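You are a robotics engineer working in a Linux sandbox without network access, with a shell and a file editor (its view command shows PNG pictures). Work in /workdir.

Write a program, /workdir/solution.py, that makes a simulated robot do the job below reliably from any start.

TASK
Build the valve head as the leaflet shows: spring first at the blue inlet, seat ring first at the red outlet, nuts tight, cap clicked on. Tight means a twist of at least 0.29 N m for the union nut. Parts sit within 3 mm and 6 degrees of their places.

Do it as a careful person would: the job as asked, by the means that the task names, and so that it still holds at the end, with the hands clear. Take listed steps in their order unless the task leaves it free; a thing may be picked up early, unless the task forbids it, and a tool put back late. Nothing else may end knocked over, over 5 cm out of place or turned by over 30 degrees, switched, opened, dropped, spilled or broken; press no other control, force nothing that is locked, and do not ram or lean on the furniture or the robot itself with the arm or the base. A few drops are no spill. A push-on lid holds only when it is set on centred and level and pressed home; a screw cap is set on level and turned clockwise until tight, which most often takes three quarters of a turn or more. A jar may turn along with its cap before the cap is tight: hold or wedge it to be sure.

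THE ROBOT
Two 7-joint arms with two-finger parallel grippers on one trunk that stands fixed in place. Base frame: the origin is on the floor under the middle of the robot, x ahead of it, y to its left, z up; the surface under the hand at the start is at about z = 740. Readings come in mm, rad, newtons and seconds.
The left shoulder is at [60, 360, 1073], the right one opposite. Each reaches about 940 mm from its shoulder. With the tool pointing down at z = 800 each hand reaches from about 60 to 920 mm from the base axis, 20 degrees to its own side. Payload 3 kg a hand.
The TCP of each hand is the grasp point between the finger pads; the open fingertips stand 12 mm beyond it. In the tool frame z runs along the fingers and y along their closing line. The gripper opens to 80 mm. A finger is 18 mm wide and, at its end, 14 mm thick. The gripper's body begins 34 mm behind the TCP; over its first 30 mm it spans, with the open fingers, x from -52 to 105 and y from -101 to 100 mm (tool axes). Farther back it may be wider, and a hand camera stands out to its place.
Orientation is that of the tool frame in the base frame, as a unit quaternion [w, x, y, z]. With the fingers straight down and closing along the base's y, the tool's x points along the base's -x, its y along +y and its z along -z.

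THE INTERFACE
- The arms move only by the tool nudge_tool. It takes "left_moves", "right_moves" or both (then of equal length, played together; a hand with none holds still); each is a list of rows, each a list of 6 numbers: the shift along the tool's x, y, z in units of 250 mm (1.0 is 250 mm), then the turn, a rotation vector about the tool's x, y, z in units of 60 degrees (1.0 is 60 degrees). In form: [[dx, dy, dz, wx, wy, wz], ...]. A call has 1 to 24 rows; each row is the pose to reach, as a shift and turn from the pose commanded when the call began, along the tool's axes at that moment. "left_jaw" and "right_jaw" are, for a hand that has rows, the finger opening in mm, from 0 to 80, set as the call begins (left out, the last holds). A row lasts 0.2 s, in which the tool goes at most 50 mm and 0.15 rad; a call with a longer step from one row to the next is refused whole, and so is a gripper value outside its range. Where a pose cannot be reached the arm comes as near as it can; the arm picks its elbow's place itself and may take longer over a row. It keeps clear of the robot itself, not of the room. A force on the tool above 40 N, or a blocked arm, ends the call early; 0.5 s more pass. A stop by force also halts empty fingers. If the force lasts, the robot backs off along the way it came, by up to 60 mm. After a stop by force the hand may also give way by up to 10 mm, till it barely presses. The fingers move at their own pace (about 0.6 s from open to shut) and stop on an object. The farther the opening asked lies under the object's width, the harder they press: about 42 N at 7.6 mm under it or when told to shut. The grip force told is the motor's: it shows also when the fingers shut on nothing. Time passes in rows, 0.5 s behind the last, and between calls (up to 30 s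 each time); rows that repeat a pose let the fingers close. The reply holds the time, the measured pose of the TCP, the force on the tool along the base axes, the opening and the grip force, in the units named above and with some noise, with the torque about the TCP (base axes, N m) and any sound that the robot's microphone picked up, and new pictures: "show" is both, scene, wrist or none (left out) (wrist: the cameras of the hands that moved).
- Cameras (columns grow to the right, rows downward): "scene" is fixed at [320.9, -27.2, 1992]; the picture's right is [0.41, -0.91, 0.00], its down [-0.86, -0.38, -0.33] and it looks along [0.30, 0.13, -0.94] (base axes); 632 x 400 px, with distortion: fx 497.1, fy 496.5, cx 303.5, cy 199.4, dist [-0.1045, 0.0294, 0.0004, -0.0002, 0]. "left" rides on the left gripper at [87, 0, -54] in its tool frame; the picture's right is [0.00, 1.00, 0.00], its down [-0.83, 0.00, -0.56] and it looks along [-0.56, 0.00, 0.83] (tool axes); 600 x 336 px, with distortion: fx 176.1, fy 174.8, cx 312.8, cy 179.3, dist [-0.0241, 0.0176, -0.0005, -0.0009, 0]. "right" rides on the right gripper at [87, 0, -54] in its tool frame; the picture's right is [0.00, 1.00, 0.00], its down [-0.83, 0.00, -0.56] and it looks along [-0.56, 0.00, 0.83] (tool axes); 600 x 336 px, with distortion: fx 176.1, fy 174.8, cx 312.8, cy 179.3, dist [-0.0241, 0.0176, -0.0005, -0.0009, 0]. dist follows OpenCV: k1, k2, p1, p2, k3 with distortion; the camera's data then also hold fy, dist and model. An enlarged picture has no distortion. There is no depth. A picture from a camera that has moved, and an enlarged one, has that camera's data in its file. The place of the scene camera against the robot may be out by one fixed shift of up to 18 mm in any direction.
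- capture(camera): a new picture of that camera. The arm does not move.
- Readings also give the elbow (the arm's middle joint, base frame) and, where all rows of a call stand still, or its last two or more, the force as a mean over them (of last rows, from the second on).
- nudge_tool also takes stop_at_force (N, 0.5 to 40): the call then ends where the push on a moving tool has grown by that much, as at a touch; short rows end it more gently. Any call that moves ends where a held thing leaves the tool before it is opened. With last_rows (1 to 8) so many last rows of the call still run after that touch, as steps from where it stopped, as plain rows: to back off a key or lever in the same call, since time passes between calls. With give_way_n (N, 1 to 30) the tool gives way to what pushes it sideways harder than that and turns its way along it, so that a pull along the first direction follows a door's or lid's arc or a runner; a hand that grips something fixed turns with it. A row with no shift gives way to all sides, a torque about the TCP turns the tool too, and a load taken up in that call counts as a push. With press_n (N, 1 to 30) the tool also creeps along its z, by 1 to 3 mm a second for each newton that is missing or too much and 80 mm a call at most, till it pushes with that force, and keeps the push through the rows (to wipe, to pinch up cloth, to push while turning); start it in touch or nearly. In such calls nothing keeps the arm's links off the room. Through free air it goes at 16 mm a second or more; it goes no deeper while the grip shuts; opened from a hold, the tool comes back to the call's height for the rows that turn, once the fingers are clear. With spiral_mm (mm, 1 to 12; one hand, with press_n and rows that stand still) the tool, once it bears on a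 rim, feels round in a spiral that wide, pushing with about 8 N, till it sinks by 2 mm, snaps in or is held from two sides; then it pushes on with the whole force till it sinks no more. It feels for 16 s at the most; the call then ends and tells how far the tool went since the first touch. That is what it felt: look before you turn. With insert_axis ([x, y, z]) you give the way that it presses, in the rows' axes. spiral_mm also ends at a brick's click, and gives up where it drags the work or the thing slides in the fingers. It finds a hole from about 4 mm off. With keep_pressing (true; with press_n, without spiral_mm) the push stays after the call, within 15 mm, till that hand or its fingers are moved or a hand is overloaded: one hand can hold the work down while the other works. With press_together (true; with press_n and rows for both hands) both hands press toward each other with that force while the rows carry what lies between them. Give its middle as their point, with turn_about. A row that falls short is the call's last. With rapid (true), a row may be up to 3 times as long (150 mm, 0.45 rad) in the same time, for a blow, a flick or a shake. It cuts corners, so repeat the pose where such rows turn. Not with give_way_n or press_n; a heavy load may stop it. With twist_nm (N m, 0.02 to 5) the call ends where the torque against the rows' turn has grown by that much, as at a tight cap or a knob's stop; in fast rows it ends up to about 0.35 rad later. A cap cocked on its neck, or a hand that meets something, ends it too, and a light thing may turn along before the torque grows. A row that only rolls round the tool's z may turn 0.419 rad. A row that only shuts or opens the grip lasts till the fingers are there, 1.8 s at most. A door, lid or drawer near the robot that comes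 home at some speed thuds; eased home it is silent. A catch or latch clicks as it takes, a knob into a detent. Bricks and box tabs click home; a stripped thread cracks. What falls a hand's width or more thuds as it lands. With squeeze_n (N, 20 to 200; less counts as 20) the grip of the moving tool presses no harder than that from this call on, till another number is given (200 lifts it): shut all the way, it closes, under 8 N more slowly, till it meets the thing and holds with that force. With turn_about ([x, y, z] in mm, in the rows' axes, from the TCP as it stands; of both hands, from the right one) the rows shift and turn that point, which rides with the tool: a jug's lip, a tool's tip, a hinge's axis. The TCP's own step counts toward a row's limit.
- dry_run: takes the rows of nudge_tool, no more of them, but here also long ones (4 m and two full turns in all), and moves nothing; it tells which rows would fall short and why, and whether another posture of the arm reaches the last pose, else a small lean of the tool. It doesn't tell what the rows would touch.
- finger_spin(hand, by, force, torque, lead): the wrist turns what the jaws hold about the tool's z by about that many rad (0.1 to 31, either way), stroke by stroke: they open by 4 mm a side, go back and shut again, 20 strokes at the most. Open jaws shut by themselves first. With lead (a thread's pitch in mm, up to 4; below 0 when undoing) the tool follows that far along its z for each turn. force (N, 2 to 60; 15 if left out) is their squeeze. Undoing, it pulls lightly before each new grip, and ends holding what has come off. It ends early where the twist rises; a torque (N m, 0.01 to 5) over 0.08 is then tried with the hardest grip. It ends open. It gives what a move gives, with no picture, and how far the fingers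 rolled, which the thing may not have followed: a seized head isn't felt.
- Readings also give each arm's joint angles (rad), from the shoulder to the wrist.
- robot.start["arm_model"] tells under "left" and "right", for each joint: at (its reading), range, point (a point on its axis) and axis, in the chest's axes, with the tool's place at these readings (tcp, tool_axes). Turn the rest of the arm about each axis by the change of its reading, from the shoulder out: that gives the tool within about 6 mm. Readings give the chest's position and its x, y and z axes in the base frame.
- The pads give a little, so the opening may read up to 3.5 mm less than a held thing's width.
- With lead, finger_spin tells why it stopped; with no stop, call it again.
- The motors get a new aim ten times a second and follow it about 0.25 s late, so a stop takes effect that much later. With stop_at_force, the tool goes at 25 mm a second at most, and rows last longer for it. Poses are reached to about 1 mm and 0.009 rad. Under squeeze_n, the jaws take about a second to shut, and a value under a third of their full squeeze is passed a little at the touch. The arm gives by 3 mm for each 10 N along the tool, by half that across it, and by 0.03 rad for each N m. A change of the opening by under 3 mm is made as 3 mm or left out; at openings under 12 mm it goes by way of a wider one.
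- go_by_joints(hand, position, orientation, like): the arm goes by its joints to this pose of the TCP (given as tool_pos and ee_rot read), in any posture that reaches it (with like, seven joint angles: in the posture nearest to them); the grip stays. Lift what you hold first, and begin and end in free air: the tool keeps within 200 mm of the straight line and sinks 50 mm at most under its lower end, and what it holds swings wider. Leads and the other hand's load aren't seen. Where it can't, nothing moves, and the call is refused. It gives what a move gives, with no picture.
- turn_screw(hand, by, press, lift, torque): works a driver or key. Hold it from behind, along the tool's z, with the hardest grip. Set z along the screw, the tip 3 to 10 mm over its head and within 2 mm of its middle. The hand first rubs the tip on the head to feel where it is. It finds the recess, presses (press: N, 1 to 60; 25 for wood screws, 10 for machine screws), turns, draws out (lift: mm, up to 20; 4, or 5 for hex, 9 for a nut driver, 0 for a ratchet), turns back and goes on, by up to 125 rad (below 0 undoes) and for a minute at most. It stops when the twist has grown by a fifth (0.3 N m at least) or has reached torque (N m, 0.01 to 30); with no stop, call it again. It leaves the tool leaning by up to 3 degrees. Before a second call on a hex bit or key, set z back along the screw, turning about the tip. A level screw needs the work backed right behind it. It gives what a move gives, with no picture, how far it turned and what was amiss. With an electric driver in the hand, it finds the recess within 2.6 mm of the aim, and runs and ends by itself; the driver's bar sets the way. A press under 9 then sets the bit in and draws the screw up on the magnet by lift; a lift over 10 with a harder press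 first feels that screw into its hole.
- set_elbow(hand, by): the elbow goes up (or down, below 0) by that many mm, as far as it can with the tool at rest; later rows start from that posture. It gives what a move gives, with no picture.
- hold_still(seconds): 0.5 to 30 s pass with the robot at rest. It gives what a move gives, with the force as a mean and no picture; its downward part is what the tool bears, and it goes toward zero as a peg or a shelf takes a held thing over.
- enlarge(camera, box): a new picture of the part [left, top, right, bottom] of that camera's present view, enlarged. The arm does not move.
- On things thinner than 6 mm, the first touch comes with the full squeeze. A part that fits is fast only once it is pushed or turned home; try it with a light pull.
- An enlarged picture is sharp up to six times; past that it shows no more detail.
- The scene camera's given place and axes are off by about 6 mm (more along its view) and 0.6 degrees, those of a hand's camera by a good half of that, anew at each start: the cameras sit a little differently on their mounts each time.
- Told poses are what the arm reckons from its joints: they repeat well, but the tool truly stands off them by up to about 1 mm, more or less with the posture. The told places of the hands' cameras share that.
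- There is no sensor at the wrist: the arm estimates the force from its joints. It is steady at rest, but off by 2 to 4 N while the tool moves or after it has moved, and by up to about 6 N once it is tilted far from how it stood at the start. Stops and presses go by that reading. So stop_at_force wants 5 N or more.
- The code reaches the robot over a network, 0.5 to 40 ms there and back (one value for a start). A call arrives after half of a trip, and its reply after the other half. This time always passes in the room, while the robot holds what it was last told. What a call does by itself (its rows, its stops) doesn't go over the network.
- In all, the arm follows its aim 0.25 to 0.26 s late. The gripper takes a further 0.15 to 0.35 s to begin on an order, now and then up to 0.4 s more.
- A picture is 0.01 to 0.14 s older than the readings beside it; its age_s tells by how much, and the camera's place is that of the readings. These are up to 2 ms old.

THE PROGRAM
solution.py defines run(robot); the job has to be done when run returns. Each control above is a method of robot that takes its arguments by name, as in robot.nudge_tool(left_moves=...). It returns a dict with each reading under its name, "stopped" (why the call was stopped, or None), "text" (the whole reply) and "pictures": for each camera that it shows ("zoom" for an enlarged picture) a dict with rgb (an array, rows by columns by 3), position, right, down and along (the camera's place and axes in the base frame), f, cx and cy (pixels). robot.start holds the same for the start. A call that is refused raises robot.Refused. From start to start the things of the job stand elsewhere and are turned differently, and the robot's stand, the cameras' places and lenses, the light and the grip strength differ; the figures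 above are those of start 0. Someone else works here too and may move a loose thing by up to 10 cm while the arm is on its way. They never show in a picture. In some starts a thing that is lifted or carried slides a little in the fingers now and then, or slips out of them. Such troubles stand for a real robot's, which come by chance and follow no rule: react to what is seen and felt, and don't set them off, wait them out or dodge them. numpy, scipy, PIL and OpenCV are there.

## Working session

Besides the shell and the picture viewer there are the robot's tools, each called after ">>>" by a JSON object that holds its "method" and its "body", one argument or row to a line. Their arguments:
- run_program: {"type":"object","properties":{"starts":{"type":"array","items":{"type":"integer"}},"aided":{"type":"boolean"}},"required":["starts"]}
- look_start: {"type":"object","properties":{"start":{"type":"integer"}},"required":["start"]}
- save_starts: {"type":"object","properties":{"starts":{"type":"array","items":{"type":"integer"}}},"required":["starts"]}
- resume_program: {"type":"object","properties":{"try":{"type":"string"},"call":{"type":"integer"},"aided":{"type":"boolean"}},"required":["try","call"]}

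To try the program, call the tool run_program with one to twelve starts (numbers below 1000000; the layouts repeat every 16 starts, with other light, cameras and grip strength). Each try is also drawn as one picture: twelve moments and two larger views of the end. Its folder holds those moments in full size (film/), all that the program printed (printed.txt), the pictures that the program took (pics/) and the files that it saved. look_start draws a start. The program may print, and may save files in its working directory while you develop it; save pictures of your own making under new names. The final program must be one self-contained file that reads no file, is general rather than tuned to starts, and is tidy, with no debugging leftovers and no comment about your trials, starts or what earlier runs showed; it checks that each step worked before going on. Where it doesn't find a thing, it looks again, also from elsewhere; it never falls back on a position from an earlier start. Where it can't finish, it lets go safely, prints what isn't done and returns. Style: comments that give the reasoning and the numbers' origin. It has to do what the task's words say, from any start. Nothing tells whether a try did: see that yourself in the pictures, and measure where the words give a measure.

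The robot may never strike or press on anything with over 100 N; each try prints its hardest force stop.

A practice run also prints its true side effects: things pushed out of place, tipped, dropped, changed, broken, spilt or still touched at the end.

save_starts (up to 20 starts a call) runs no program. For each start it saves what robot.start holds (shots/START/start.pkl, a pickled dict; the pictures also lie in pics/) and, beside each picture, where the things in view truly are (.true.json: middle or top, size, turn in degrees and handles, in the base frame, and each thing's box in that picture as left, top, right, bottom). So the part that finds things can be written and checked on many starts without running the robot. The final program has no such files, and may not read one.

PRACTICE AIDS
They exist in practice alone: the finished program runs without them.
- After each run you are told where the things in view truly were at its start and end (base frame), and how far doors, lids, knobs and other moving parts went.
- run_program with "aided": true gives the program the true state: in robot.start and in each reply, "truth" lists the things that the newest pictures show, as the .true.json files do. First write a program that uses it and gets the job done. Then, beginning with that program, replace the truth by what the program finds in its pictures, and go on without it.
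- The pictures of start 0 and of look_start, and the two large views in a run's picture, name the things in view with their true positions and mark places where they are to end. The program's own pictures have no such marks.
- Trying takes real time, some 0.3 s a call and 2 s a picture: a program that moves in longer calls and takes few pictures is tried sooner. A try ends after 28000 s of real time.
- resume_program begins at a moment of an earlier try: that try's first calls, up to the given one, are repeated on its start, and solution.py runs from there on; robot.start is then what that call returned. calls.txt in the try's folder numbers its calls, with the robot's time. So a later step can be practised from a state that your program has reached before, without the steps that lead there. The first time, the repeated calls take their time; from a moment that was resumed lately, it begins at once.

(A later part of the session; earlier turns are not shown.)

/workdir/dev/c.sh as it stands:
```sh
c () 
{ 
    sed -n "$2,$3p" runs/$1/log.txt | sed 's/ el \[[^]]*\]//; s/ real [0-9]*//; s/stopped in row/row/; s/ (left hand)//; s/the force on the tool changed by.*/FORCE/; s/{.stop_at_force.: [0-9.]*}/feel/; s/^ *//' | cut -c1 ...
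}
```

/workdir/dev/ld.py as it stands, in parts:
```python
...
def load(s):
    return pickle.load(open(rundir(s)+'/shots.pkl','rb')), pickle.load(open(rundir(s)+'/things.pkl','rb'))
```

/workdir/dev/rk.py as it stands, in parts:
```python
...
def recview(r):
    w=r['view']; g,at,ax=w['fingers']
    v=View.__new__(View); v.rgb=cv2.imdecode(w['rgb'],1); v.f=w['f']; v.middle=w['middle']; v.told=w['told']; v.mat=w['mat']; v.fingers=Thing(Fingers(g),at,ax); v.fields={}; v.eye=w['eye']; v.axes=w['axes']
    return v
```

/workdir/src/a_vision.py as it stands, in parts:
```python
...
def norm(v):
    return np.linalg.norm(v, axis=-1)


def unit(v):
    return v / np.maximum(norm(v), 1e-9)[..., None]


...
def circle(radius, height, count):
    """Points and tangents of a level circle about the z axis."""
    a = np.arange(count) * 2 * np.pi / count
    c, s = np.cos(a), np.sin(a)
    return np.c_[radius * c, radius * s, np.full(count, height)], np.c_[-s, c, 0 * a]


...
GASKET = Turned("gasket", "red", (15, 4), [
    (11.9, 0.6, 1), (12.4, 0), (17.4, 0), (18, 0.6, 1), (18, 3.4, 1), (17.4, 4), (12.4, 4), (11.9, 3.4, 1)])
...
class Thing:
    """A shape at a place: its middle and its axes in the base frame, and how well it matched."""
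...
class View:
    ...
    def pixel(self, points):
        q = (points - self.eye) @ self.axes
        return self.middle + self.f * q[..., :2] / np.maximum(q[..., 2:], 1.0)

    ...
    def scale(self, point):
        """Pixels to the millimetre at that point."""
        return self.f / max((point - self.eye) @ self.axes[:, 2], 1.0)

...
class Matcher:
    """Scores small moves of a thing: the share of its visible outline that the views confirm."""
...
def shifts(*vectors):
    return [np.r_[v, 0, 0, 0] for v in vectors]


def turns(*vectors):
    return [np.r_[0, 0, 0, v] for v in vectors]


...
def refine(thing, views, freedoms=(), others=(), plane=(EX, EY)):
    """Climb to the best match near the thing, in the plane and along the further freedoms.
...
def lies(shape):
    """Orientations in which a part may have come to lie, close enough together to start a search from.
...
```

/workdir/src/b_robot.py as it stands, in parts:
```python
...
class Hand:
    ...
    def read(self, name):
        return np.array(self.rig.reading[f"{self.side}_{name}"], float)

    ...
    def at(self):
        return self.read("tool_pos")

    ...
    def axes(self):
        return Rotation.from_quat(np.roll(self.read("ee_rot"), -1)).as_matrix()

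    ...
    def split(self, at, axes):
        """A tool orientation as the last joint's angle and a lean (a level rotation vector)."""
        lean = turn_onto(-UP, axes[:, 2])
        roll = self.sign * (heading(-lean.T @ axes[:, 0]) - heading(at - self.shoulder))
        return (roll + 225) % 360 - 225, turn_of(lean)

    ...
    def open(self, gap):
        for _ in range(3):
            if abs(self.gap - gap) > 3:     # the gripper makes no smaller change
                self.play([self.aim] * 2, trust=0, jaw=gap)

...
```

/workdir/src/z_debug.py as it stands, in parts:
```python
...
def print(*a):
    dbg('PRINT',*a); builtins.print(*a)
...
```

```bash
cd /workdir; . dev/c.sh; n=$(wc -l < runs/040_start19/log.txt); c 040_start19 $((n-95)) $n
```

```text
fit#95 [pick] gasket at [788.8, 174.1, 759.4] tilt 5.5 score 0.61 col 1.00 | err [0.8, 0.1, 3.4] tilt 0
rack [788.1, 90.4, 741.4] yaw 0.0 score 0.61
mv l t=454.4 n=2  p=[788.7, 174.4, 809.1] gap 45.8/0.0 F [0.5, 0.1, 0.4] Tz 0.14 
mv l t=456.8 n=8 feel p=[788.9, 174.3, 777.9] gap 45.8/0.0 F [-0.1, -0.8, 1.6] Tz 0.22 
mv l t=458.8 n=6 feel p=[789.0, 173.8, 768.1] gap 45.8/0.0 F [0.7, -0.6, 0.6] Tz 0.18 
> close_on [] call 260
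mv l t=460.9 n=2 {'squeeze_n': 20, 'left_jaw': 24.0} p=[789.0, 173.7, 768.6] gap 24.0/3.5 F [0.3, -0.2, 1.0] Tz 0.17 
fit#96 [close_on] gasket at [790.2, 175.1, 759.4] tilt 1.2 score 0.69 col 1.00 | err [1.2, 1.1, 3.4] tilt 0
load [1.69, 0.59, 9.25] gap 24.0
> insert ['gasket', 'red'] call 262
mv l t=463.4 n=3  p=[788.1, 174.2, 808.8] gap 24.0/3.3 F [-0.1, -1.0, -0.5] Tz 0.13 
mv l t=466.8 n=9  p=[658.4, 125.0, 846.3] gap 24.0/3.2 F [0.1, -0.1, 0.9] Tz 0.04 
mv l t=469.2 n=4  p=[649.6, 120.8, 860.5] gap 24.0/3.1 F [0.5, 0.5, 0.5] Tz 0.09 
fit#97 [check_load] gasket at [650.4, 122.1, 851.6] tilt 0.5 score 0.60 col 0.99 | err [1.4, 1.1, 3.6] tilt 1
load [1.69, 0.61, 9.25] True
fit#98 [align] port at [650.5, 122.3, 774.4] tilt 0.0 score 0.69 col 0.00 
mv l t=471.8 n=2  p=[649.7, 120.8, 860.6] gap 24.0/3.0 F [0.6, 0.4, 0.2] Tz 0.09 
mv l t=474.3 n=9 feel p=[649.6, 120.4, 821.6] gap 24.0/3.1 F [1.0, -0.1, 0.7] Tz 0.15 
fit#99 [check_load] gasket at [650.8, 121.8, 812.4] tilt 0.1 score 0.55 col 1.00 | err [1.8, 0.8, 3.4] tilt 1
load [1.69, 0.83, 9.25] True
mv l t=475.7 n=2 feel p=[649.6, 120.5, 819.8] gap 24.0/3.3 F [0.6, 0.1, 0.5] Tz 0.19 
mv l t=477.3 n=2 {'left_jaw': 46.0} p=[649.3, 120.3, 819.8] gap 46.0/0.1 F [0.2, 0.8, 0.2] Tz 0.18 
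mv l t=478.9 n=4  p=[649.4, 120.4, 834.2] gap 46.0/0.1 F [0.2, -1.1, 0.0] Tz 0.08 
> confirm ['gasket red'] call 273
> inspect ['gasket red'] call 273
mv l t=481.9 n=8  p=[641.6, 43.9, 878.1] gap 46.0/0.0 F [1.0, -1.1, -0.7] Tz 0.04 
TILTED ('red gasket', (650.0, 122.0, 804.0)) 12
fit#100 [inspect] port at [650.6, 122.4, 774.4] tilt 0.0 score 0.43 col 0.06 
fit#101 [inspect] gasket at [650.4, 120.8, 803.4] tilt 0.0 score 0.66 col 1.00 | err [0.4, -1.2, -0.6] tilt 12
> centre ['red'] call 275
mv l t=485.1 n=9  p=[646.5, 87.4, 851.2] gap 46.0/0.2 F [-0.5, 0.0, 0.6] Tz 0.12 
mv l t=487.7 n=9  p=[650.4, 122.2, 829.9] gap 46.0/0.0 F [-0.1, -1.2, -0.3] Tz 0.15 
mv l t=488.7 n=1  p=[650.4, 122.1, 830.0] gap 46.0/0.1 F [0.0, -1.2, -0.5] Tz 0.13 
mv l t=490.1 n=2 {'left_jaw': 56.0} p=[650.4, 122.1, 830.0] gap 56.0/0.0 F [0.1, -1.3, -0.5] Tz 0.14 
mv l t=492.1 n=6 feel p=[650.4, 122.0, 820.5] gap 56.0/0.1 F [0.9, -0.6, 0.5] Tz 0.15 
mv l t=494.1 n=2 {'left_jaw': 34.0} p=[650.5, 122.6, 820.5] gap 33.8/0.0 F [0.0, -0.3, 1.2] Tz 0.14 
mv l t=495.6 n=2 {'left_jaw': 46.0} p=[650.5, 122.5, 820.5] gap 45.8/0.0 F [0.1, -0.5, 1.2] Tz 0.13 
mv l t=497.2 n=4  p=[650.1, 122.5, 834.4] gap 45.8/0.0 F [-0.8, -0.1, -0.6] Tz 0.03 
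> inspect ['gasket red'] call 283
mv l t=500.0 n=9  p=[675.3, 104.6, 851.2] gap 45.8/0.0 F [-0.1, -0.1, 1.0] Tz 0.04 
mv l t=502.6 n=9  p=[699.4, 86.2, 868.6] gap 45.8/0.0 F [0.5, 1.1, -0.2] Tz 0.16 
mv l t=504.9 n=8  p=[713.9, 75.8, 877.4] gap 45.8/0.1 F [-0.4, 1.0, 0.5] Tz 0.09 
fit#102 [inspect] port at [650.9, 122.7, 774.4] tilt 0.0 score 0.47 col 0.18 
fit#103 [inspect] gasket at [650.9, 121.2, 803.4] tilt 0.0 score 0.66 col 1.00 | err [0.9, -0.8, 0.4] tilt 6
> centre ['red'] call 287
mv l t=508.3 n=9  p=[686.7, 95.5, 857.4] gap 45.8/0.0 F [1.4, -0.4, -0.3] Tz 0.07 
mv l t=510.9 n=9  p=[659.6, 116.5, 837.1] gap 45.8/0.1 F [0.3, -0.2, 0.0] Tz 0.19 
mv l t=512.9 n=6  p=[650.3, 122.4, 830.5] gap 45.8/0.0 F [0.4, -0.9, 0.8] Tz 0.15 
mv l t=514.3 n=2 {'left_jaw': 56.0} p=[650.3, 122.4, 830.4] gap 55.8/0.1 F [0.7, -0.7, 0.7] Tz 0.14 
mv l t=516.5 n=7 feel p=[651.3, 122.4, 820.2] gap 55.8/0.1 F [0.2, -0.1, 0.0] Tz 0.23 
mv l t=518.4 n=2 {'left_jaw': 34.0} p=[651.2, 122.4, 820.3] gap 33.8/0.1 F [-0.1, -0.3, 0.0] Tz 0.24 
mv l t=520.0 n=2 {'left_jaw': 46.0} p=[651.2, 122.4, 820.3] gap 45.8/0.1 F [0.1, -0.4, 0.0] Tz 0.23 
mv l t=521.5 n=4  p=[650.9, 122.5, 833.6] gap 45.8/0.0 F [0.7, 0.2, -0.6] Tz 0.09 
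> inspect ['gasket red'] call 295
mv l t=524.0 n=8  p=[578.5, 92.4, 878.4] gap 45.8/0.0 F [0.0, 0.0, 1.0] Tz 0.08 
fit#104 [inspect] port at [653.3, 123.5, 774.4] tilt 0.0 score 0.35 col 0.00 
fit#105 [inspect] gasket at [650.2, 121.5, 803.4] tilt 0.0 score 0.68 col 1.00 | err [0.2, -0.5, 0.4] tilt 4
> centre ['red'] call 297
mv l t=527.4 n=9  p=[612.6, 106.3, 855.9] gap 45.8/0.1 F [-0.3, 0.5, 0.5] Tz 0.17 
mv l t=530.0 n=9  p=[647.1, 121.2, 832.9] gap 45.8/0.1 F [-2.1, 1.3, 0.9] Tz 0.04 
mv l t=531.5 n=4  p=[650.9, 123.2, 830.1] gap 45.8/0.0 F [-0.3, 1.2, 0.9] Tz 0.07 
mv l t=533.1 n=2 {'left_jaw': 56.0} p=[650.9, 123.2, 830.2] gap 55.8/0.0 F [-0.3, 1.0, 0.8] Tz 0.08 
mv l t=535.1 n=6 feel p=[651.0, 123.3, 819.8] gap 55.8/0.1 F [0.9, 0.6, 2.1] Tz 0.11 
mv l t=536.4 n=2  p=[651.2, 122.5, 820.0] gap 55.8/0.0 F [0.4, 0.7, 0.2] Tz 0.08 
mv l t=538.9 n=2 {'left_jaw': 34.0} p=[651.2, 122.5, 820.1] gap 33.5/0.1 F [0.4, 0.8, 0.3] Tz 0.08 
mv l t=540.6 n=2 {'left_jaw': 46.0} p=[651.2, 122.5, 820.1] gap 46.5/0.1 F [0.2, 0.6, 0.4] Tz 0.08 
mv l t=542.3 n=4  p=[651.0, 122.6, 833.8] gap 46.5/0.0 F [-0.8, -1.9, -0.3] Tz 0.02 
> inspect ['gasket red'] call 306
mv tuck t=544.6 p=[651.1, 122.1, 834.2] q [33.0, 35.0, -12.0] like [32.0, 40.0, -10.0] 
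mv l t=547.2 n=9  p=[642.4, 53.0, 873.3] gap 46.5/0.2 F [0.9, -0.4, 0.2] Tz 0.05 
mv l t=548.8 n=4  p=[642.0, 44.6, 878.0] gap 46.5/0.1 F [1.0, -0.4, 1.4] Tz 0.06 
fit#106 [inspect] port at [650.7, 122.6, 774.4] tilt 0.0 score 0.48 col 0.17 
fit#107 [inspect] gasket at [650.6, 121.1, 803.4] tilt 0.0 score 0.65 col 1.00 | err [0.6, -0.9, 0.4] tilt 4
> centre ['red'] call 310
mv l t=553.3 n=9  p=[647.2, 88.2, 851.4] gap 46.5/0.0 F [0.3, 0.1, 0.4] Tz 0.13 
mv tuck t=554.8 p=[647.0, 88.0, 851.1] q [32.0, 34.0, -7.0] like [35.0, 34.0, -11.0] 
mv l t=557.3 n=9  p=[650.5, 122.2, 829.8] gap 46.5/0.0 F [-0.2, -0.6, 0.6] Tz 0.13 
mv l t=558.3 n=1  p=[650.6, 122.2, 830.0] gap 46.5/0.0 F [-0.2, -0.7, 0.7] Tz 0.13 
mv l t=559.6 n=2 {'left_jaw': 56.0} p=[650.6, 122.2, 829.9] gap 56.5/0.1 F [-0.2, -0.7, 0.7] Tz 0.13 
mv l t=561.5 n=6 feel p=[650.9, 121.8, 820.6] gap 56.5/0.1 F [0.6, 0.1, 0.2] Tz 0.12 
mv l t=562.7 n=2  p=[650.8, 122.5, 820.8] gap 56.5/0.1 F [1.1, 0.0, 1.0] Tz 0.06 
mv l t=564.7 n=2 {'left_jaw': 34.0} p=[650.7, 122.5, 820.6] gap 35.2/0.0 F [1.2, 0.0, 1.1] Tz 0.07 
mv l t=566.3 n=2 {'left_jaw': 46.0} p=[650.7, 122.5, 820.5] gap 46.2/0.1 F [1.1, -0.1, 1.1] Tz 0.06 
mv l t=567.9 n=4  p=[650.9, 123.2, 834.1] gap 46.2/0.0 F [1.0, 0.0, -0.5] Tz 0.07 
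PRINT Giving up: the gasket is stuck in the red port. Not done: gasket at the red port, hose tail at the blue port, nozzle at the red port, union nut at the red port
mv tuck t=570.1 p=[651.0, 123.3, 834.1] q [28.0, 34.0, -7.0] like [32.0, 34.0, -11.0] 
mv l t=572.7 n=9  p=[608.5, 134.4, 894.2] gap 46.2/0.0 F [1.5, 0.2, 0.0] Tz 0.11 
mv tuck t=574.0 p=[608.5, 134.8, 894.4] q [30.0, 21.0, -8.0] like [30.0, 23.0, -7.0] 
mv l t=576.7 n=9  p=[566.4, 146.8, 954.5] gap 46.2/0.1 F [0.4, -1.6, 0.0] Tz -0.01 
mv tuck t=578.0 p=[567.1, 147.0, 955.2] q [28.0, 9.0, -6.0] like [26.0, 9.0, -2.0] 
mv l t=580.7 n=9  p=[524.8, 158.8, 1014.7] gap 46.2/0.1 F [1.1, -0.2, -0.3] Tz 0.01 
mv tuck t=581.9 p=[524.9, 158.7, 1014.9] q [30.0, -3.0, -6.0] like [22.0, -3.0, 2.0] 
mv l t=583.5 n=4  p=[519.7, 159.8, 1021.5] gap 46.2/0.1 F [1.2, 0.2, 0.3] Tz -0.04 
mv tuck t=584.7 p=[519.7, 159.8, 1021.5] q [30.0, -5.0, -6.0] like [22.0, -5.0, 2.0] 
mv l t=586.8 n=6  p=[399.8, 300.4, 1041.3] gap 46.2/0.0 F [2.2, -0.4, 0.6] Tz 0.1 
elbow max 415.9 calls 330.1744773387909 cpu 74.261193831
```

```bash
cd /workdir; . dev/c.sh; free -g; nproc; cat /sys/fs/cgroup/memory.max 2>/dev/null; ls -la --time-style=full-iso runs/040_start{19,23,18}/{log.txt,film.png}; for r in runs/040_* runs/031_*; do echo $r $(grep -m1 "^  top" $r/log.txt) $(grep -B1 -m1 "^  top" $r/log.txt | head -1 | grep -o "p=.*F \[[^]]*\]") $(grep -B1 -m1 "^  top" $r/log.txt | grep -o "row [0-9]*") $(grep -m1 "mount" $r/log.txt | grep -o "mark.*"); done; grep -A8 "> touch" runs/040_start19/log.txt | cut -c1-200; grep "mount" runs/040_start19/log.txt
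```

```text
               total        used        free      shared  buff/cache   available
Mem:               3           0           3           0           0           3
Swap:              0           0           0
2
-rw-r--r-- 1 agent agent 1496601 1970-01-01 00:00:00.000000000 +0000 runs/040_start18/film.png
-rw-r--r-- 1 agent agent   89235 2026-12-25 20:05:39.717307413 +0000 runs/040_start18/log.txt
-rw-r--r-- 1 agent agent 1689091 1970-01-01 00:00:00.000000000 +0000 runs/040_start19/film.png
-rw-r--r-- 1 agent agent   47950 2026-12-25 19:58:45.935893715 +0000 runs/040_start19/log.txt
-rw-r--r-- 1 agent agent 1601062 1970-01-01 00:00:00.000000000 +0000 runs/040_start23/film.png
-rw-r--r-- 1 agent agent    9168 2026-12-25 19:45:43.131856292 +0000 runs/040_start23/log.txt
runs/040_start18 top 739.2 p=[588.3, 101.6, 817.2] gap 26.8/0.1 F [0.4, -0.1, 1.8] row 13 mark [588.06, 101.5, 804.76]
runs/040_start19 top 741.4 p=[650.7, 122.6, 819.4] gap 27.5/0.2 F [-0.8, -0.4, 0.9] row 13 mark [650.6, 122.79, 806.95]
runs/040_start21 top 740.3 p=[509.6, -33.0, 818.3] gap 27.4/0.1 F [-0.5, -1.0, 1.7] row 12 mark [509.52, -32.52, 805.76]
runs/040_start22 top 740.5 p=[443.3, 127.9, 818.5] gap 26.8/0.0 F [0.9, 0.6, -1.5] row 13 mark [442.79, 128.35, 805.68]
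runs/040_start23 top 740.0 p=[521.8, 162.1, 818.0] gap 27.3/0.1 F [-0.7, -0.4, 0.0] row 13 mark [521.86, 162.07, 805.33]
runs/040_start25 top 740.2 p=[481.8, 159.9, 818.2] gap 27.1/0.1 F [-3.1, -0.2, 0.4] row 12 mark [481.41, 160.42, 805.4]
runs/040_start26 top 740.6 p=[541.9, 17.1, 818.6] gap 27.3/0.0 F [-1.3, -1.5, 1.2] row 12 mark [541.6, 16.65, 806.19]
runs/040_start28 top 740.3 p=[613.0, -16.4, 818.3] gap 27.0/0.0 F [-0.7, 0.5, 1.2] row 13 mark [612.48, -16.59, 805.16]
runs/040_start30 top 740.3 p=[641.3, 177.5, 818.3] gap 26.9/0.1 F [0.8, 0.6, 1.5] row 11 mark [641.27, 177.9, 805.98]
runs/040_start31 top 740.2 p=[520.2, 79.7, 818.2] gap 26.7/0.0 F [-1.5, 1.2, 1.7] row 12 mark [520.29, 79.71, 805.72]
runs/031_start0 top 739.7 p=[645.0, 34.8, 817.7] gap 26.8/0.1 F [-2.0, 0.9, -0.4] row 14 mark [645.22, 34.91, 804.82]
runs/031_start1 top 740.3 p=[466.8, 62.1, 818.3] gap 27.4/0.0 F [-0.4, -0.6, 0.1] row 14 mark [466.75, 62.21, 805.57]
runs/031_start11 top 740.4 p=[497.6, 13.2, 818.4] gap 27.0/0.0 F [-0.5, -0.7, 1.7] row 12 mark [497.21, 13.17, 805.28]
runs/031_start13 top 740.9 p=[654.3, 90.5, 818.9] gap 27.1/0.0 F [1.9, -0.5, 0.1] row 12 mark [654.56, 90.47, 806.2]
runs/031_start14 top 740.8 p=[641.8, 176.7, 818.8] gap 27.0/0.0 F [-0.4, -0.7, -0.7] row 13 mark [642.13, 176.27, 806.29]
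runs/031_start15 top 740.2 p=[520.5, 79.9, 818.2] gap 27.5/0.1 F [1.8, -2.7, 0.9] row 12 mark [520.45, 80.35, 805.91]
runs/031_start4 top 740.0 p=[452.8, 33.7, 818.0] gap 27.2/0.0 F [-2.0, 0.1, 2.2] row 13 mark [452.65, 33.64, 805.72]
runs/031_start5 top 740.3 p=[509.1, -33.9, 818.3] gap 27.0/0.0 F [0.2, 0.7, 0.4] row 12 mark [509.04, -33.54, 805.43]
runs/031_start8 top 740.3 p=[596.2, -49.9, 818.3] gap 27.1/0.0 F [-2.3, 1.8, 0.7] row 13 mark [596.26, -49.81, 805.97]
runs/031_start9 top 740.3 p=[480.1, 160.1, 818.3] gap 27.2/0.2 F [1.2, -1.3, 3.5] row 12 mark [480.48, 160.24, 806.11]
> touch [] call 72 real 46
    mv l t=93.6 n=6  p=[650.1, 122.9, 832.5] gap 80.0/0.2 F [0.0, 0.2, 0.6] Tz 0.08 el [267.0, 220.0, 1283.0] 
    mv l t=95.1 n=2 {'left_jaw': 27.0} p=[650.1, 122.9, 832.5] gap 27.5/0.1 F [-0.1, 0.1, 0.6] Tz 0.08 el [267.0, 220.0, 1283.0] 
    mv l t=98.2 n=16 {'stop_at_force': 6} p=[650.7, 122.6, 819.4] gap 27.5/0.2 F [-0.8, -0.4, 0.9] Tz 0.17 el [272.0, 217.0, 1277.0] ["stopped in row 13 (left hand): the force on the tool changed by a
  top 741.4
  fit#14 [calibrate] port at [650.6, 122.8, 774.3] tilt 0.0 score 0.77 col 1.00 
  fit#15 [calibrate] port at [650.6, 122.7, 773.9] tilt 0.0 score 0.71 col 1.00 
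  fit#16 [calibrate] port at [650.4, 122.7, 774.0] tilt 0.0 score 0.73 col 1.00 
  fit#17 [calibrate] port at [650.5, 122.8, 774.2] tilt 0.0 score 0.75 col 0.00 
  mount [3.91, -0.84, -8.32, 0.4, 0.03, 0.22] mark [650.6, 122.79, 806.95]
  mount [3.91, -0.58, -8.58, 0.41, 0.03, 0.22] mark [650.62, 122.78, 807.4]
```

```bash
cd /workdir; cat dev/rk.py; cat > /tmp/g.py <<'EOF'
exec(open('/workdir/dev/rk.py').read())
import glob,time
res=[]
for run in sorted(glob.glob('/workdir/runs/040_*')+glob.glob('/workdir/runs/031_*')):
    try: R=pickle.load(open(run+'/rec.pkl','rb'))
    except Exception: continue
    top=float([l for l in open(run+'/log.txt') if l.startswith('  top')][0].split()[1])
    for i,(a,b) in enumerate(zip(R,R[1:])):
        if a['shape']==b['shape']=='gasket' and a['ctx']==b['ctx']=='examine' and norm(a['view']['eye']-b['view']['eye'])>20 and (i==0 or R[i-1]['ctx']!='examine' or R[i-1]['shape']!='gasket'):
            V=[recview(a),recview(b)]; m=Thing(GASKET,*a['end'][:2]); tr=b['truth']
            def fr(t): return turns(*6*t.axes.T[:2])+shifts(4*unit(t.at-V[0].eye))
            old=refine(m,V,fr(m))
            t0=time.time()
            G=[m]+[Thing(GASKET,m.at,ax) for ax in lies(GASKET)[:1]]
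            new=max((refine(g,V,fr(g)) for g in G),key=lambda t:t.score); new=refine(new,V,[0.4*f for f in fr(new)])
            e=lambda t:(round(t.at[2]-tr['centre'][2]-(top-740),1),round(t.tilt-tr['tilt'],1),round(t.score,2))
            print(run[-12:],i,'tilt',tr['tilt'],'first',round(m.tilt),'old',e(old),'new',e(new),round(time.time()-t0,1))
EOF
python /tmp/g.py 2>&1 | sed 's/np.float64//g'
```

```text
import sys,json,glob,pickle,re
sys.path.insert(0,'/workdir/dev')
for f in sorted(glob.glob('/workdir/src/[a-y]_*.py')): exec(compile(open(f).read(),f,'exec'))
def mount_of(run):
    l=[x for x in open(f'/workdir/runs/{run}/log.txt') if x.startswith('  mount')][1]
    return np.array(eval(l.split('mount')[1].split('mark')[0]))
def pics(run,n=None,mount=None):
    out=[]; m=mount_of(run) if mount is None else mount
    for f in sorted(glob.glob(f'/workdir/runs/{run}/pics/*zoom.png'))[:n]:
        p=json.load(open(f[:-3]+'json')); p['rgb']=cv2.imread(f)[...,::-1].copy()
        v=View(p,m,MAT_TINT,Thing(Fingers(80),[0,0,3000])); v.name=f; out.append(v)
    mat=np.median(tint(out[0].rgb)[...,:2],axis=(0,1))
    for v in out: v.mat=mat
    return out
def ortho(v,c,z,hx,hy,k):
    X,Y=np.meshgrid(np.arange(hx,-hx,-1/k),np.arange(hy,-hy,-1/k),indexing='ij')
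    return v.sample(v.rgb,np.dstack([X+c[0],Y+c[1],X*0+z]))
def recview(r):
    w=r['view']; g,at,ax=w['fingers']
    v=View.__new__(View); v.rgb=cv2.imdecode(w['rgb'],1); v.f=w['f']; v.middle=w['middle']; v.told=w['told']; v.mat=w['mat']; v.fingers=Thing(Fingers(g),at,ax); v.fields={}; v.eye=w['eye']; v.axes=w['axes']
    return v
s/031_start0 82 tilt 3 first 3 old ((0.0), 0.1, 0.79) new ((0.0), 0.1, 0.79) 0.1
s/031_start0 86 tilt 13 first 13 old ((-0.9), -0.4, 0.86) new ((-0.9), -0.5, 0.86) 0.2
s/031_start0 90 tilt 0 first 0 old ((0.0), 0.2, 0.84) new ((0.0), 0.2, 0.84) 0.1
s/031_start0 96 tilt 0 first 0 old ((0.1), 0.1, 0.86) new ((0.1), 0.2, 0.86) 0.1
s/031_start0 106 tilt 13 first 20 old ((-0.7), -0.2, 0.79) new ((-0.7), -0.3, 0.79) 0.1
s/031_start0 110 tilt 13 first 12 old ((0.8), 0.5, 0.81) new ((0.8), 0.6, 0.81) 0.1
s/031_start0 114 tilt 13 first 12 old ((-1.2), -4.1, 0.88) new ((-1.2), -4.1, 0.88) 0.1
s/031_start0 119 tilt 0 first 0 old ((0.3), 0.2, 0.89) new ((0.3), 0.2, 0.89) 0.1
s/031_start0 124 tilt 0 first 0 old ((0.0), 0.2, 0.88) new ((0.0), 0.2, 0.89) 0.1
s/031_start1 87 tilt 13 first 12 old ((-0.3), -0.5, 0.91) new ((-0.2), -0.5, 0.91) 0.1
s/031_start1 93 tilt 0 first 1 old ((0.2), 0.4, 0.91) new ((0.2), 0.4, 0.91) 0.1
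s/031_start1 103 tilt 0 first 0 old ((-0.2), 0.7, 0.82) new ((-0.2), 0.7, 0.82) 0.1
/031_start11 89 tilt 0 first 0 old ((-0.0), 0.3, 0.86) new ((-0.0), 0.3, 0.86) 0.1
/031_start11 93 tilt 0 first 0 old ((-0.0), 0.4, 0.82) new ((-0.0), 0.4, 0.82) 0.1
/031_start11 103 tilt 0 first 1 old ((0.4), 0.6, 0.81) new ((0.4), 0.5, 0.81) 0.1
/031_start11 107 tilt 13 first 13 old ((-0.5), 0.1, 0.88) new ((-0.5), 0.1, 0.88) 0.1
/031_start11 111 tilt 13 first 13 old ((0.1), 0.2, 0.82) new ((0.1), 0.3, 0.82) 0.1
/031_start11 117 tilt 0 first 0 old ((0.5), 0.6, 0.89) new ((0.6), 0.6, 0.89) 0.1
/031_start13 89 tilt 0 first 8 old ((0.4), 3.6, 0.87) new ((0.4), 3.4, 0.87) 0.1
/031_start13 95 tilt 0 first 0 old ((0.7), 0.6, 0.89) new ((0.7), 0.6, 0.89) 0.1
/031_start13 105 tilt 0 first 0 old ((-0.0), 0.5, 0.81) new ((-0.1), 0.5, 0.81) 0.1
/031_start13 111 tilt 0 first 0 old ((-0.1), 0.2, 0.87) new ((-0.1), 0.2, 0.87) 0.1
/031_start14 85 tilt 6 first 6 old ((-0.2), -0.5, 0.83) new ((-0.2), -0.5, 0.83) 0.1
/031_start14 91 tilt 0 first 0 old ((0.3), 0.5, 0.87) new ((0.3), 0.5, 0.87) 0.1
/031_start14 101 tilt 0 first 10 old ((0.6), 3.9, 0.86) new ((0.6), 3.8, 0.86) 0.1
/031_start14 107 tilt 0 first 0 old ((0.0), 0.5, 0.85) new ((0.0), 0.6, 0.85) 0.1
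/031_start15 96 tilt 0 first 1 old ((0.3), 0.4, 0.88) new ((0.3), 0.4, 0.88) 0.1
/031_start15 101 tilt 180 first 0 old ((0.5), -179.4, 0.83) new ((0.5), -179.3, 0.83) 0.1
/031_start15 111 tilt 12 first 13 old ((-0.5), 0.3, 0.82) new ((-0.5), 0.3, 0.82) 0.1
/031_start15 115 tilt 13 first 12 old ((-0.5), -0.3, 0.86) new ((-0.5), -0.2, 0.86) 0.1
/031_start15 119 tilt 0 first 0 old ((-0.1), 0.3, 0.83) new ((-0.1), 0.3, 0.83) 0.1
s/031_start4 82 tilt 12 first 12 old ((-0.2), 0.2, 0.86) new ((-0.2), 0.3, 0.86) 0.1
s/031_start4 88 tilt 0 first 0 old ((-0.1), 0.1, 0.87) new ((-0.1), 0.2, 0.87) 0.1
s/031_start4 98 tilt 0 first 10 old ((-0.5), 3.9, 0.87) new ((-0.5), 0.9, 0.89) 0.1
s/031_start5 88 tilt 26 first 25 old ((0.8), -0.1, 0.88) new ((0.8), -0.0, 0.88) 0.1
s/031_start5 94 tilt 0 first 0 old ((0.4), 0.3, 0.91) new ((0.4), 0.3, 0.91) 0.1
s/031_start5 99 tilt 0 first 9 old ((0.1), 1.3, 0.83) new ((0.1), 1.1, 0.84) 0.1
s/031_start8 86 tilt 0 first 21 old ((-16.8), 20.9, 0.24) new ((-16.8), 20.6, 0.24) 0.1
s/031_start8 93 tilt 0 first 0 old ((-0.1), 0.1, 0.88) new ((-0.1), 0.1, 0.88) 0.1
s/031_start8 103 tilt 17 first 17 old ((0.1), 0.2, 0.82) new ((0.1), 0.1, 0.82) 0.1
s/031_start8 107 tilt 23 first 20 old ((-0.6), 0.6, 0.88) new ((-0.6), 0.6, 0.87) 0.1
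s/031_start8 113 tilt 0 first 0 old ((0.4), 0.4, 0.9) new ((0.4), 0.4, 0.9) 0.1
s/031_start9 89 tilt 0 first 1 old ((0.0), 0.3, 0.92) new ((0.0), 0.3, 0.92) 0.1
s/031_start9 99 tilt 4 first 4 old ((0.6), 0.2, 0.9) new ((0.6), 0.3, 0.9) 0.1
/040_start18 82 tilt 5 first 5 old ((-1.4), -0.5, 0.87) new ((-1.4), -0.5, 0.87) 0.1
/040_start18 92 tilt 0 first 1 old ((0.2), 0.2, 0.83) new ((0.2), 0.0, 0.82) 0.1
/040_start19 82 tilt 0 first 3 old ((1.4), 1.6, 0.79) new ((1.4), 1.6, 0.79) 0.1
/040_start19 92 tilt 0 first 20 old ((1.5), 6.9, 0.77) new ((1.9), 5.6, 0.78) 0.1
/040_start21 89 tilt 26 first 26 old ((0.5), 0.1, 0.83) new ((0.5), -0.1, 0.84) 0.1
/040_start21 95 tilt 0 first 0 old ((0.4), 0.1, 0.86) new ((0.4), 0.0, 0.86) 0.1
/040_start21 105 tilt 0 first 3 old ((-0.2), 1.3, 0.81) new ((-0.2), 1.1, 0.81) 0.1
/040_start22 82 tilt 0 first 11 old ((1.3), 1.3, 0.79) new ((1.3), 1.1, 0.8) 0.1
/040_start22 92 tilt 0 first 3 old ((0.3), 0.4, 0.87) new ((0.3), 0.3, 0.87) 0.1
/040_start25 82 tilt 4 first 4 old ((0.3), 0.5, 0.87) new ((0.4), 0.5, 0.87) 0.1
/040_start25 92 tilt 0 first 1 old ((-0.5), 0.3, 0.9) new ((-0.5), 0.4, 0.89) 0.1
/040_start26 117 tilt 0 first 2 old ((0.5), 0.4, 0.84) new ((0.5), 0.3, 0.84) 0.1
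/040_start26 123 tilt 0 first 0 old ((-0.3), 0.4, 0.86) new ((-0.3), 0.4, 0.86) 0.1
/040_start26 133 tilt 0 first 2 old ((0.1), 0.7, 0.85) new ((0.1), 0.5, 0.85) 0.1
/040_start28 83 tilt 0 first 2 old ((0.5), 0.4, 0.88) new ((0.5), 0.4, 0.88) 0.1
/040_start28 93 tilt 0 first 0 old ((0.1), 0.5, 0.81) new ((0.1), 0.5, 0.81) 0.1
/040_start30 102 tilt 6 first 6 old ((-0.1), -0.4, 0.83) new ((-0.1), -0.3, 0.83) 0.1
/040_start30 108 tilt 0 first 0 old ((0.6), 0.4, 0.89) new ((0.5), 0.3, 0.89) 0.1
/040_start30 118 tilt 0 first 2 old ((0.5), 1.6, 0.87) new ((0.6), 2.2, 0.88) 0.2
/040_start30 124 tilt 0 first 0 old ((0.5), 0.2, 0.9) new ((0.5), 0.3, 0.9) 0.1
/040_start31 90 tilt 12 first 13 old ((0.1), 0.7, 0.89) new ((0.2), 0.8, 0.89) 0.1
/040_start31 94 tilt 0 first 1 old ((-0.3), 0.4, 0.9) new ((-0.3), 0.4, 0.9) 0.1
/040_start31 104 tilt 0 first 0 old ((0.4), 0.3, 0.88) new ((0.4), 0.4, 0.88) 0.1
```

```bash
cd /workdir; cat > /tmp/g.py <<'EOF'
exec(open('/workdir/dev/rk.py').read())
R=pickle.load(open('/workdir/runs/040_start19/rec.pkl','rb'))
def draw(v,t,size=440):
    half=26
    c=v.pixel(t.at); k=size/(2*half*v.scale(t.at))
    M=np.array([[k,0,size/2-k*c[0]],[0,k,size/2-k*c[1]]]); im=cv2.warpAffine(v.rgb,M,(size,size),flags=cv2.INTER_CUBIC)
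    for _,pts,_ in Matcher(t,[v]).seen:
        for u in v.pixel(pts+t.at): cv2.circle(im,tuple(np.round((M@np.r_[u,1])*16).astype(int)),18,(0,255,255),-1,cv2.LINE_AA,4)
    return im
V=[recview(R[92]),recview(R[93]),recview(R[95])]
m=Thing(GASKET,*R[94]['end'][:2]); f=refine(Thing(GASKET,[788.3,173.8,757.4]),V[:2]); print(f.at,f.score,m.at,R[94]['end'][2],[v.eye for v in V])
print([refine(Thing(GASKET,[788.3,173.8,757.4]),[v]).at for v in V])
cv2.imwrite('/tmp/a.png',np.vstack([np.hstack([draw(v,t) for v in V]) for t in (m,f)])[...,::-1])
EOF
python /tmp/g.py
```

```text
[787.80561248 173.46030535 757.4       ] 0.6966434326121963 [788.03152193 173.27575391 759.36023131] 0.7753412992866571 [array([819.13049947, 166.5002745 , 925.49653936]), array([790.95302192, 198.50644941, 924.90252643]), array([823.23948613, 257.51476514, 869.32816211])]
[array([787.63833946, 173.69730919, 757.4       ]), array([788.04829547, 172.89299751, 757.4       ]), array([788.62891307, 173.34298475, 757.4       ])]
```

View /tmp/a.png

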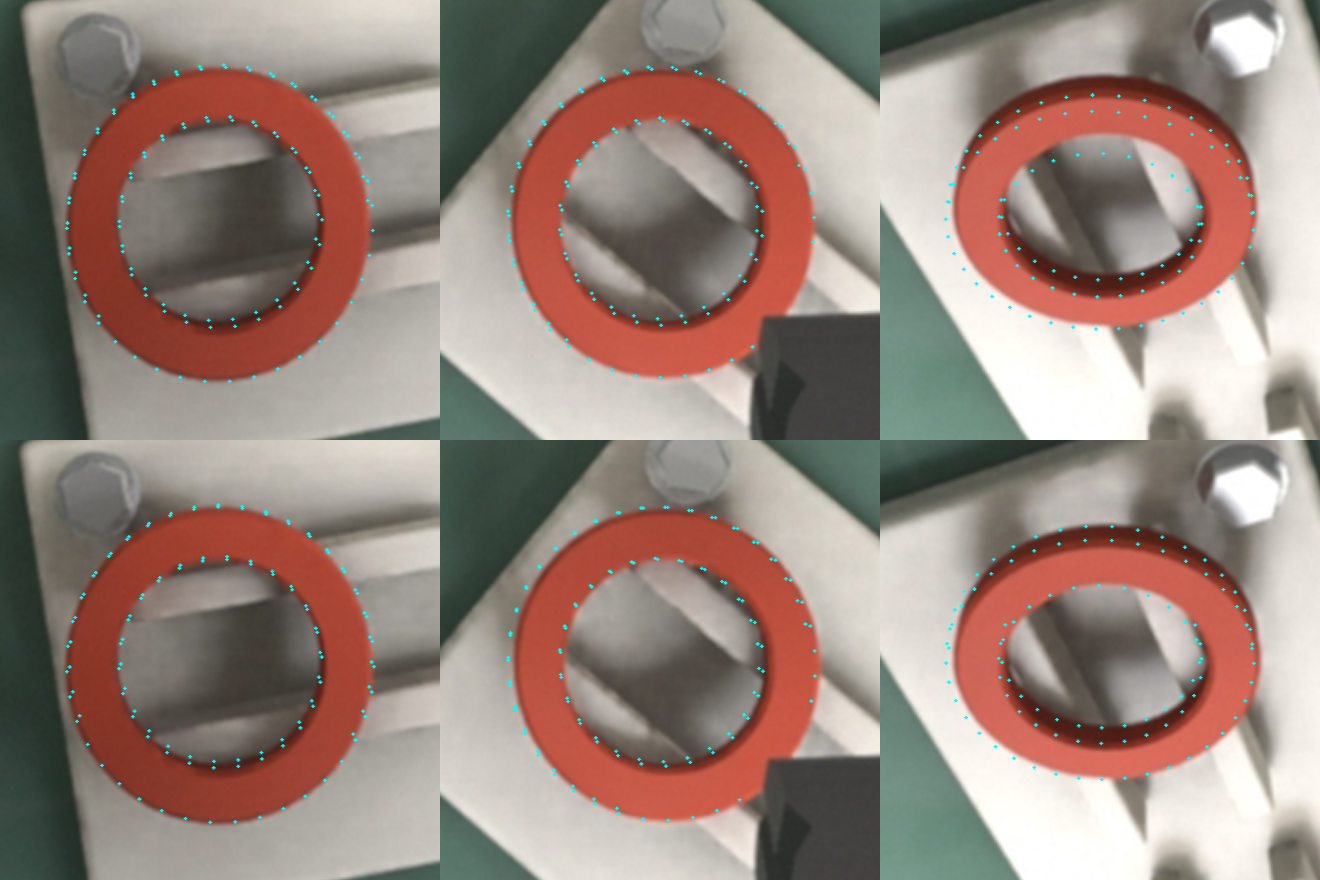

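```bash
cd /workdir; . dev/c.sh; c 040_start19 393 414; grep -n "the arm was stopped\|nozzle met\|out of reach" runs/040_*/log.txt | cut -c1-260
```

```text
> fit ['gasket red'] call 246
> pick ['gasket'] call 246
> locate ['gasket'] call 246
> plan [] call 246
grip left [788.0, 175.4, 765.1] yaw 170 pitch -40 lack 4.0
mv l t=432.7 n=9  p=[684.6, 29.9, 858.3] gap 45.8/0.1 F [-0.7, -0.2, 1.3] Tz 0.08 
mv l t=435.2 n=9  p=[739.8, 106.8, 838.1] gap 45.8/0.1 F [0.6, 1.0, 0.3] Tz 0.08 
mv l t=437.8 n=9  p=[787.8, 175.2, 820.4] gap 45.8/0.0 F [-0.7, -0.3, 1.1] Tz 0.04 
mv l t=438.9 n=2  p=[788.8, 176.1, 820.4] gap 45.8/0.1 F [0.0, -0.2, 1.0] Tz 0.04 
LEAN 40 roll -176 True joints [20.0, 50.0, -12.0, 100.0, -31.0, -10.0, -142.0]
> examine [] call 250
fit#92 [examine] gasket at [787.9, 173.6, 756.7] tilt 19.6 score 0.85 col 1.00 | err [-0.1, -0.4, 0.7] tilt 0
mv l t=442.2 n=9  p=[769.9, 180.5, 820.6] gap 45.8/0.2 F [-0.3, 0.6, 0.9] Tz 0.04 
mv l t=444.1 n=6  p=[764.5, 181.4, 819.8] gap 45.8/0.0 F [-0.9, 0.4, -0.1] Tz 0.08 
LEAN 40 roll -126 True joints [56.0, 58.0, -44.0, 98.0, -6.0, 19.0, -101.0]
fit#93 [examine] gasket at [788.0, 173.3, 759.0] tilt 6.9 score 0.77 col 0.86 | err [0.0, -0.7, 3.0] tilt 0
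fit#94 [examine] gasket at [788.0, 173.3, 759.4] tilt 5.5 score 0.78 col 0.92 | err [0.0, -0.7, 3.4] tilt 0
> plan [] call 254
grip left [787.9, 173.3, 768.4] yaw -110 pitch 0 lack 0.0
mv l t=450.9 n=9  p=[783.3, 175.4, 811.1] gap 45.8/0.0 F [-1.6, 0.5, 1.0] Tz 0.03 
mv l t=452.6 n=5  p=[788.3, 173.2, 809.0] gap 45.8/0.1 F [-0.1, 0.9, 1.2] Tz 0.16 
fit#95 [pick] gasket at [788.8, 174.1, 759.4] tilt 5.5 score 0.61 col 1.00 | err [0.8, 0.1, 3.4] tilt 0
runs/040_start30/log.txt:762:PRINT Trying again: the arm was stopped on its way.
runs/040_start30/log.txt:778:PRINT Trying again: the nozzle met something above the mat.
runs/040_start30/log.txt:794:PRINT Trying again: the nozzle met something above the mat.
runs/040_start30/log.txt:811:PRINT Trying again: the nozzle met something above the mat.
runs/040_start30/log.txt:827:PRINT Trying again: the nozzle met something above the mat.
```

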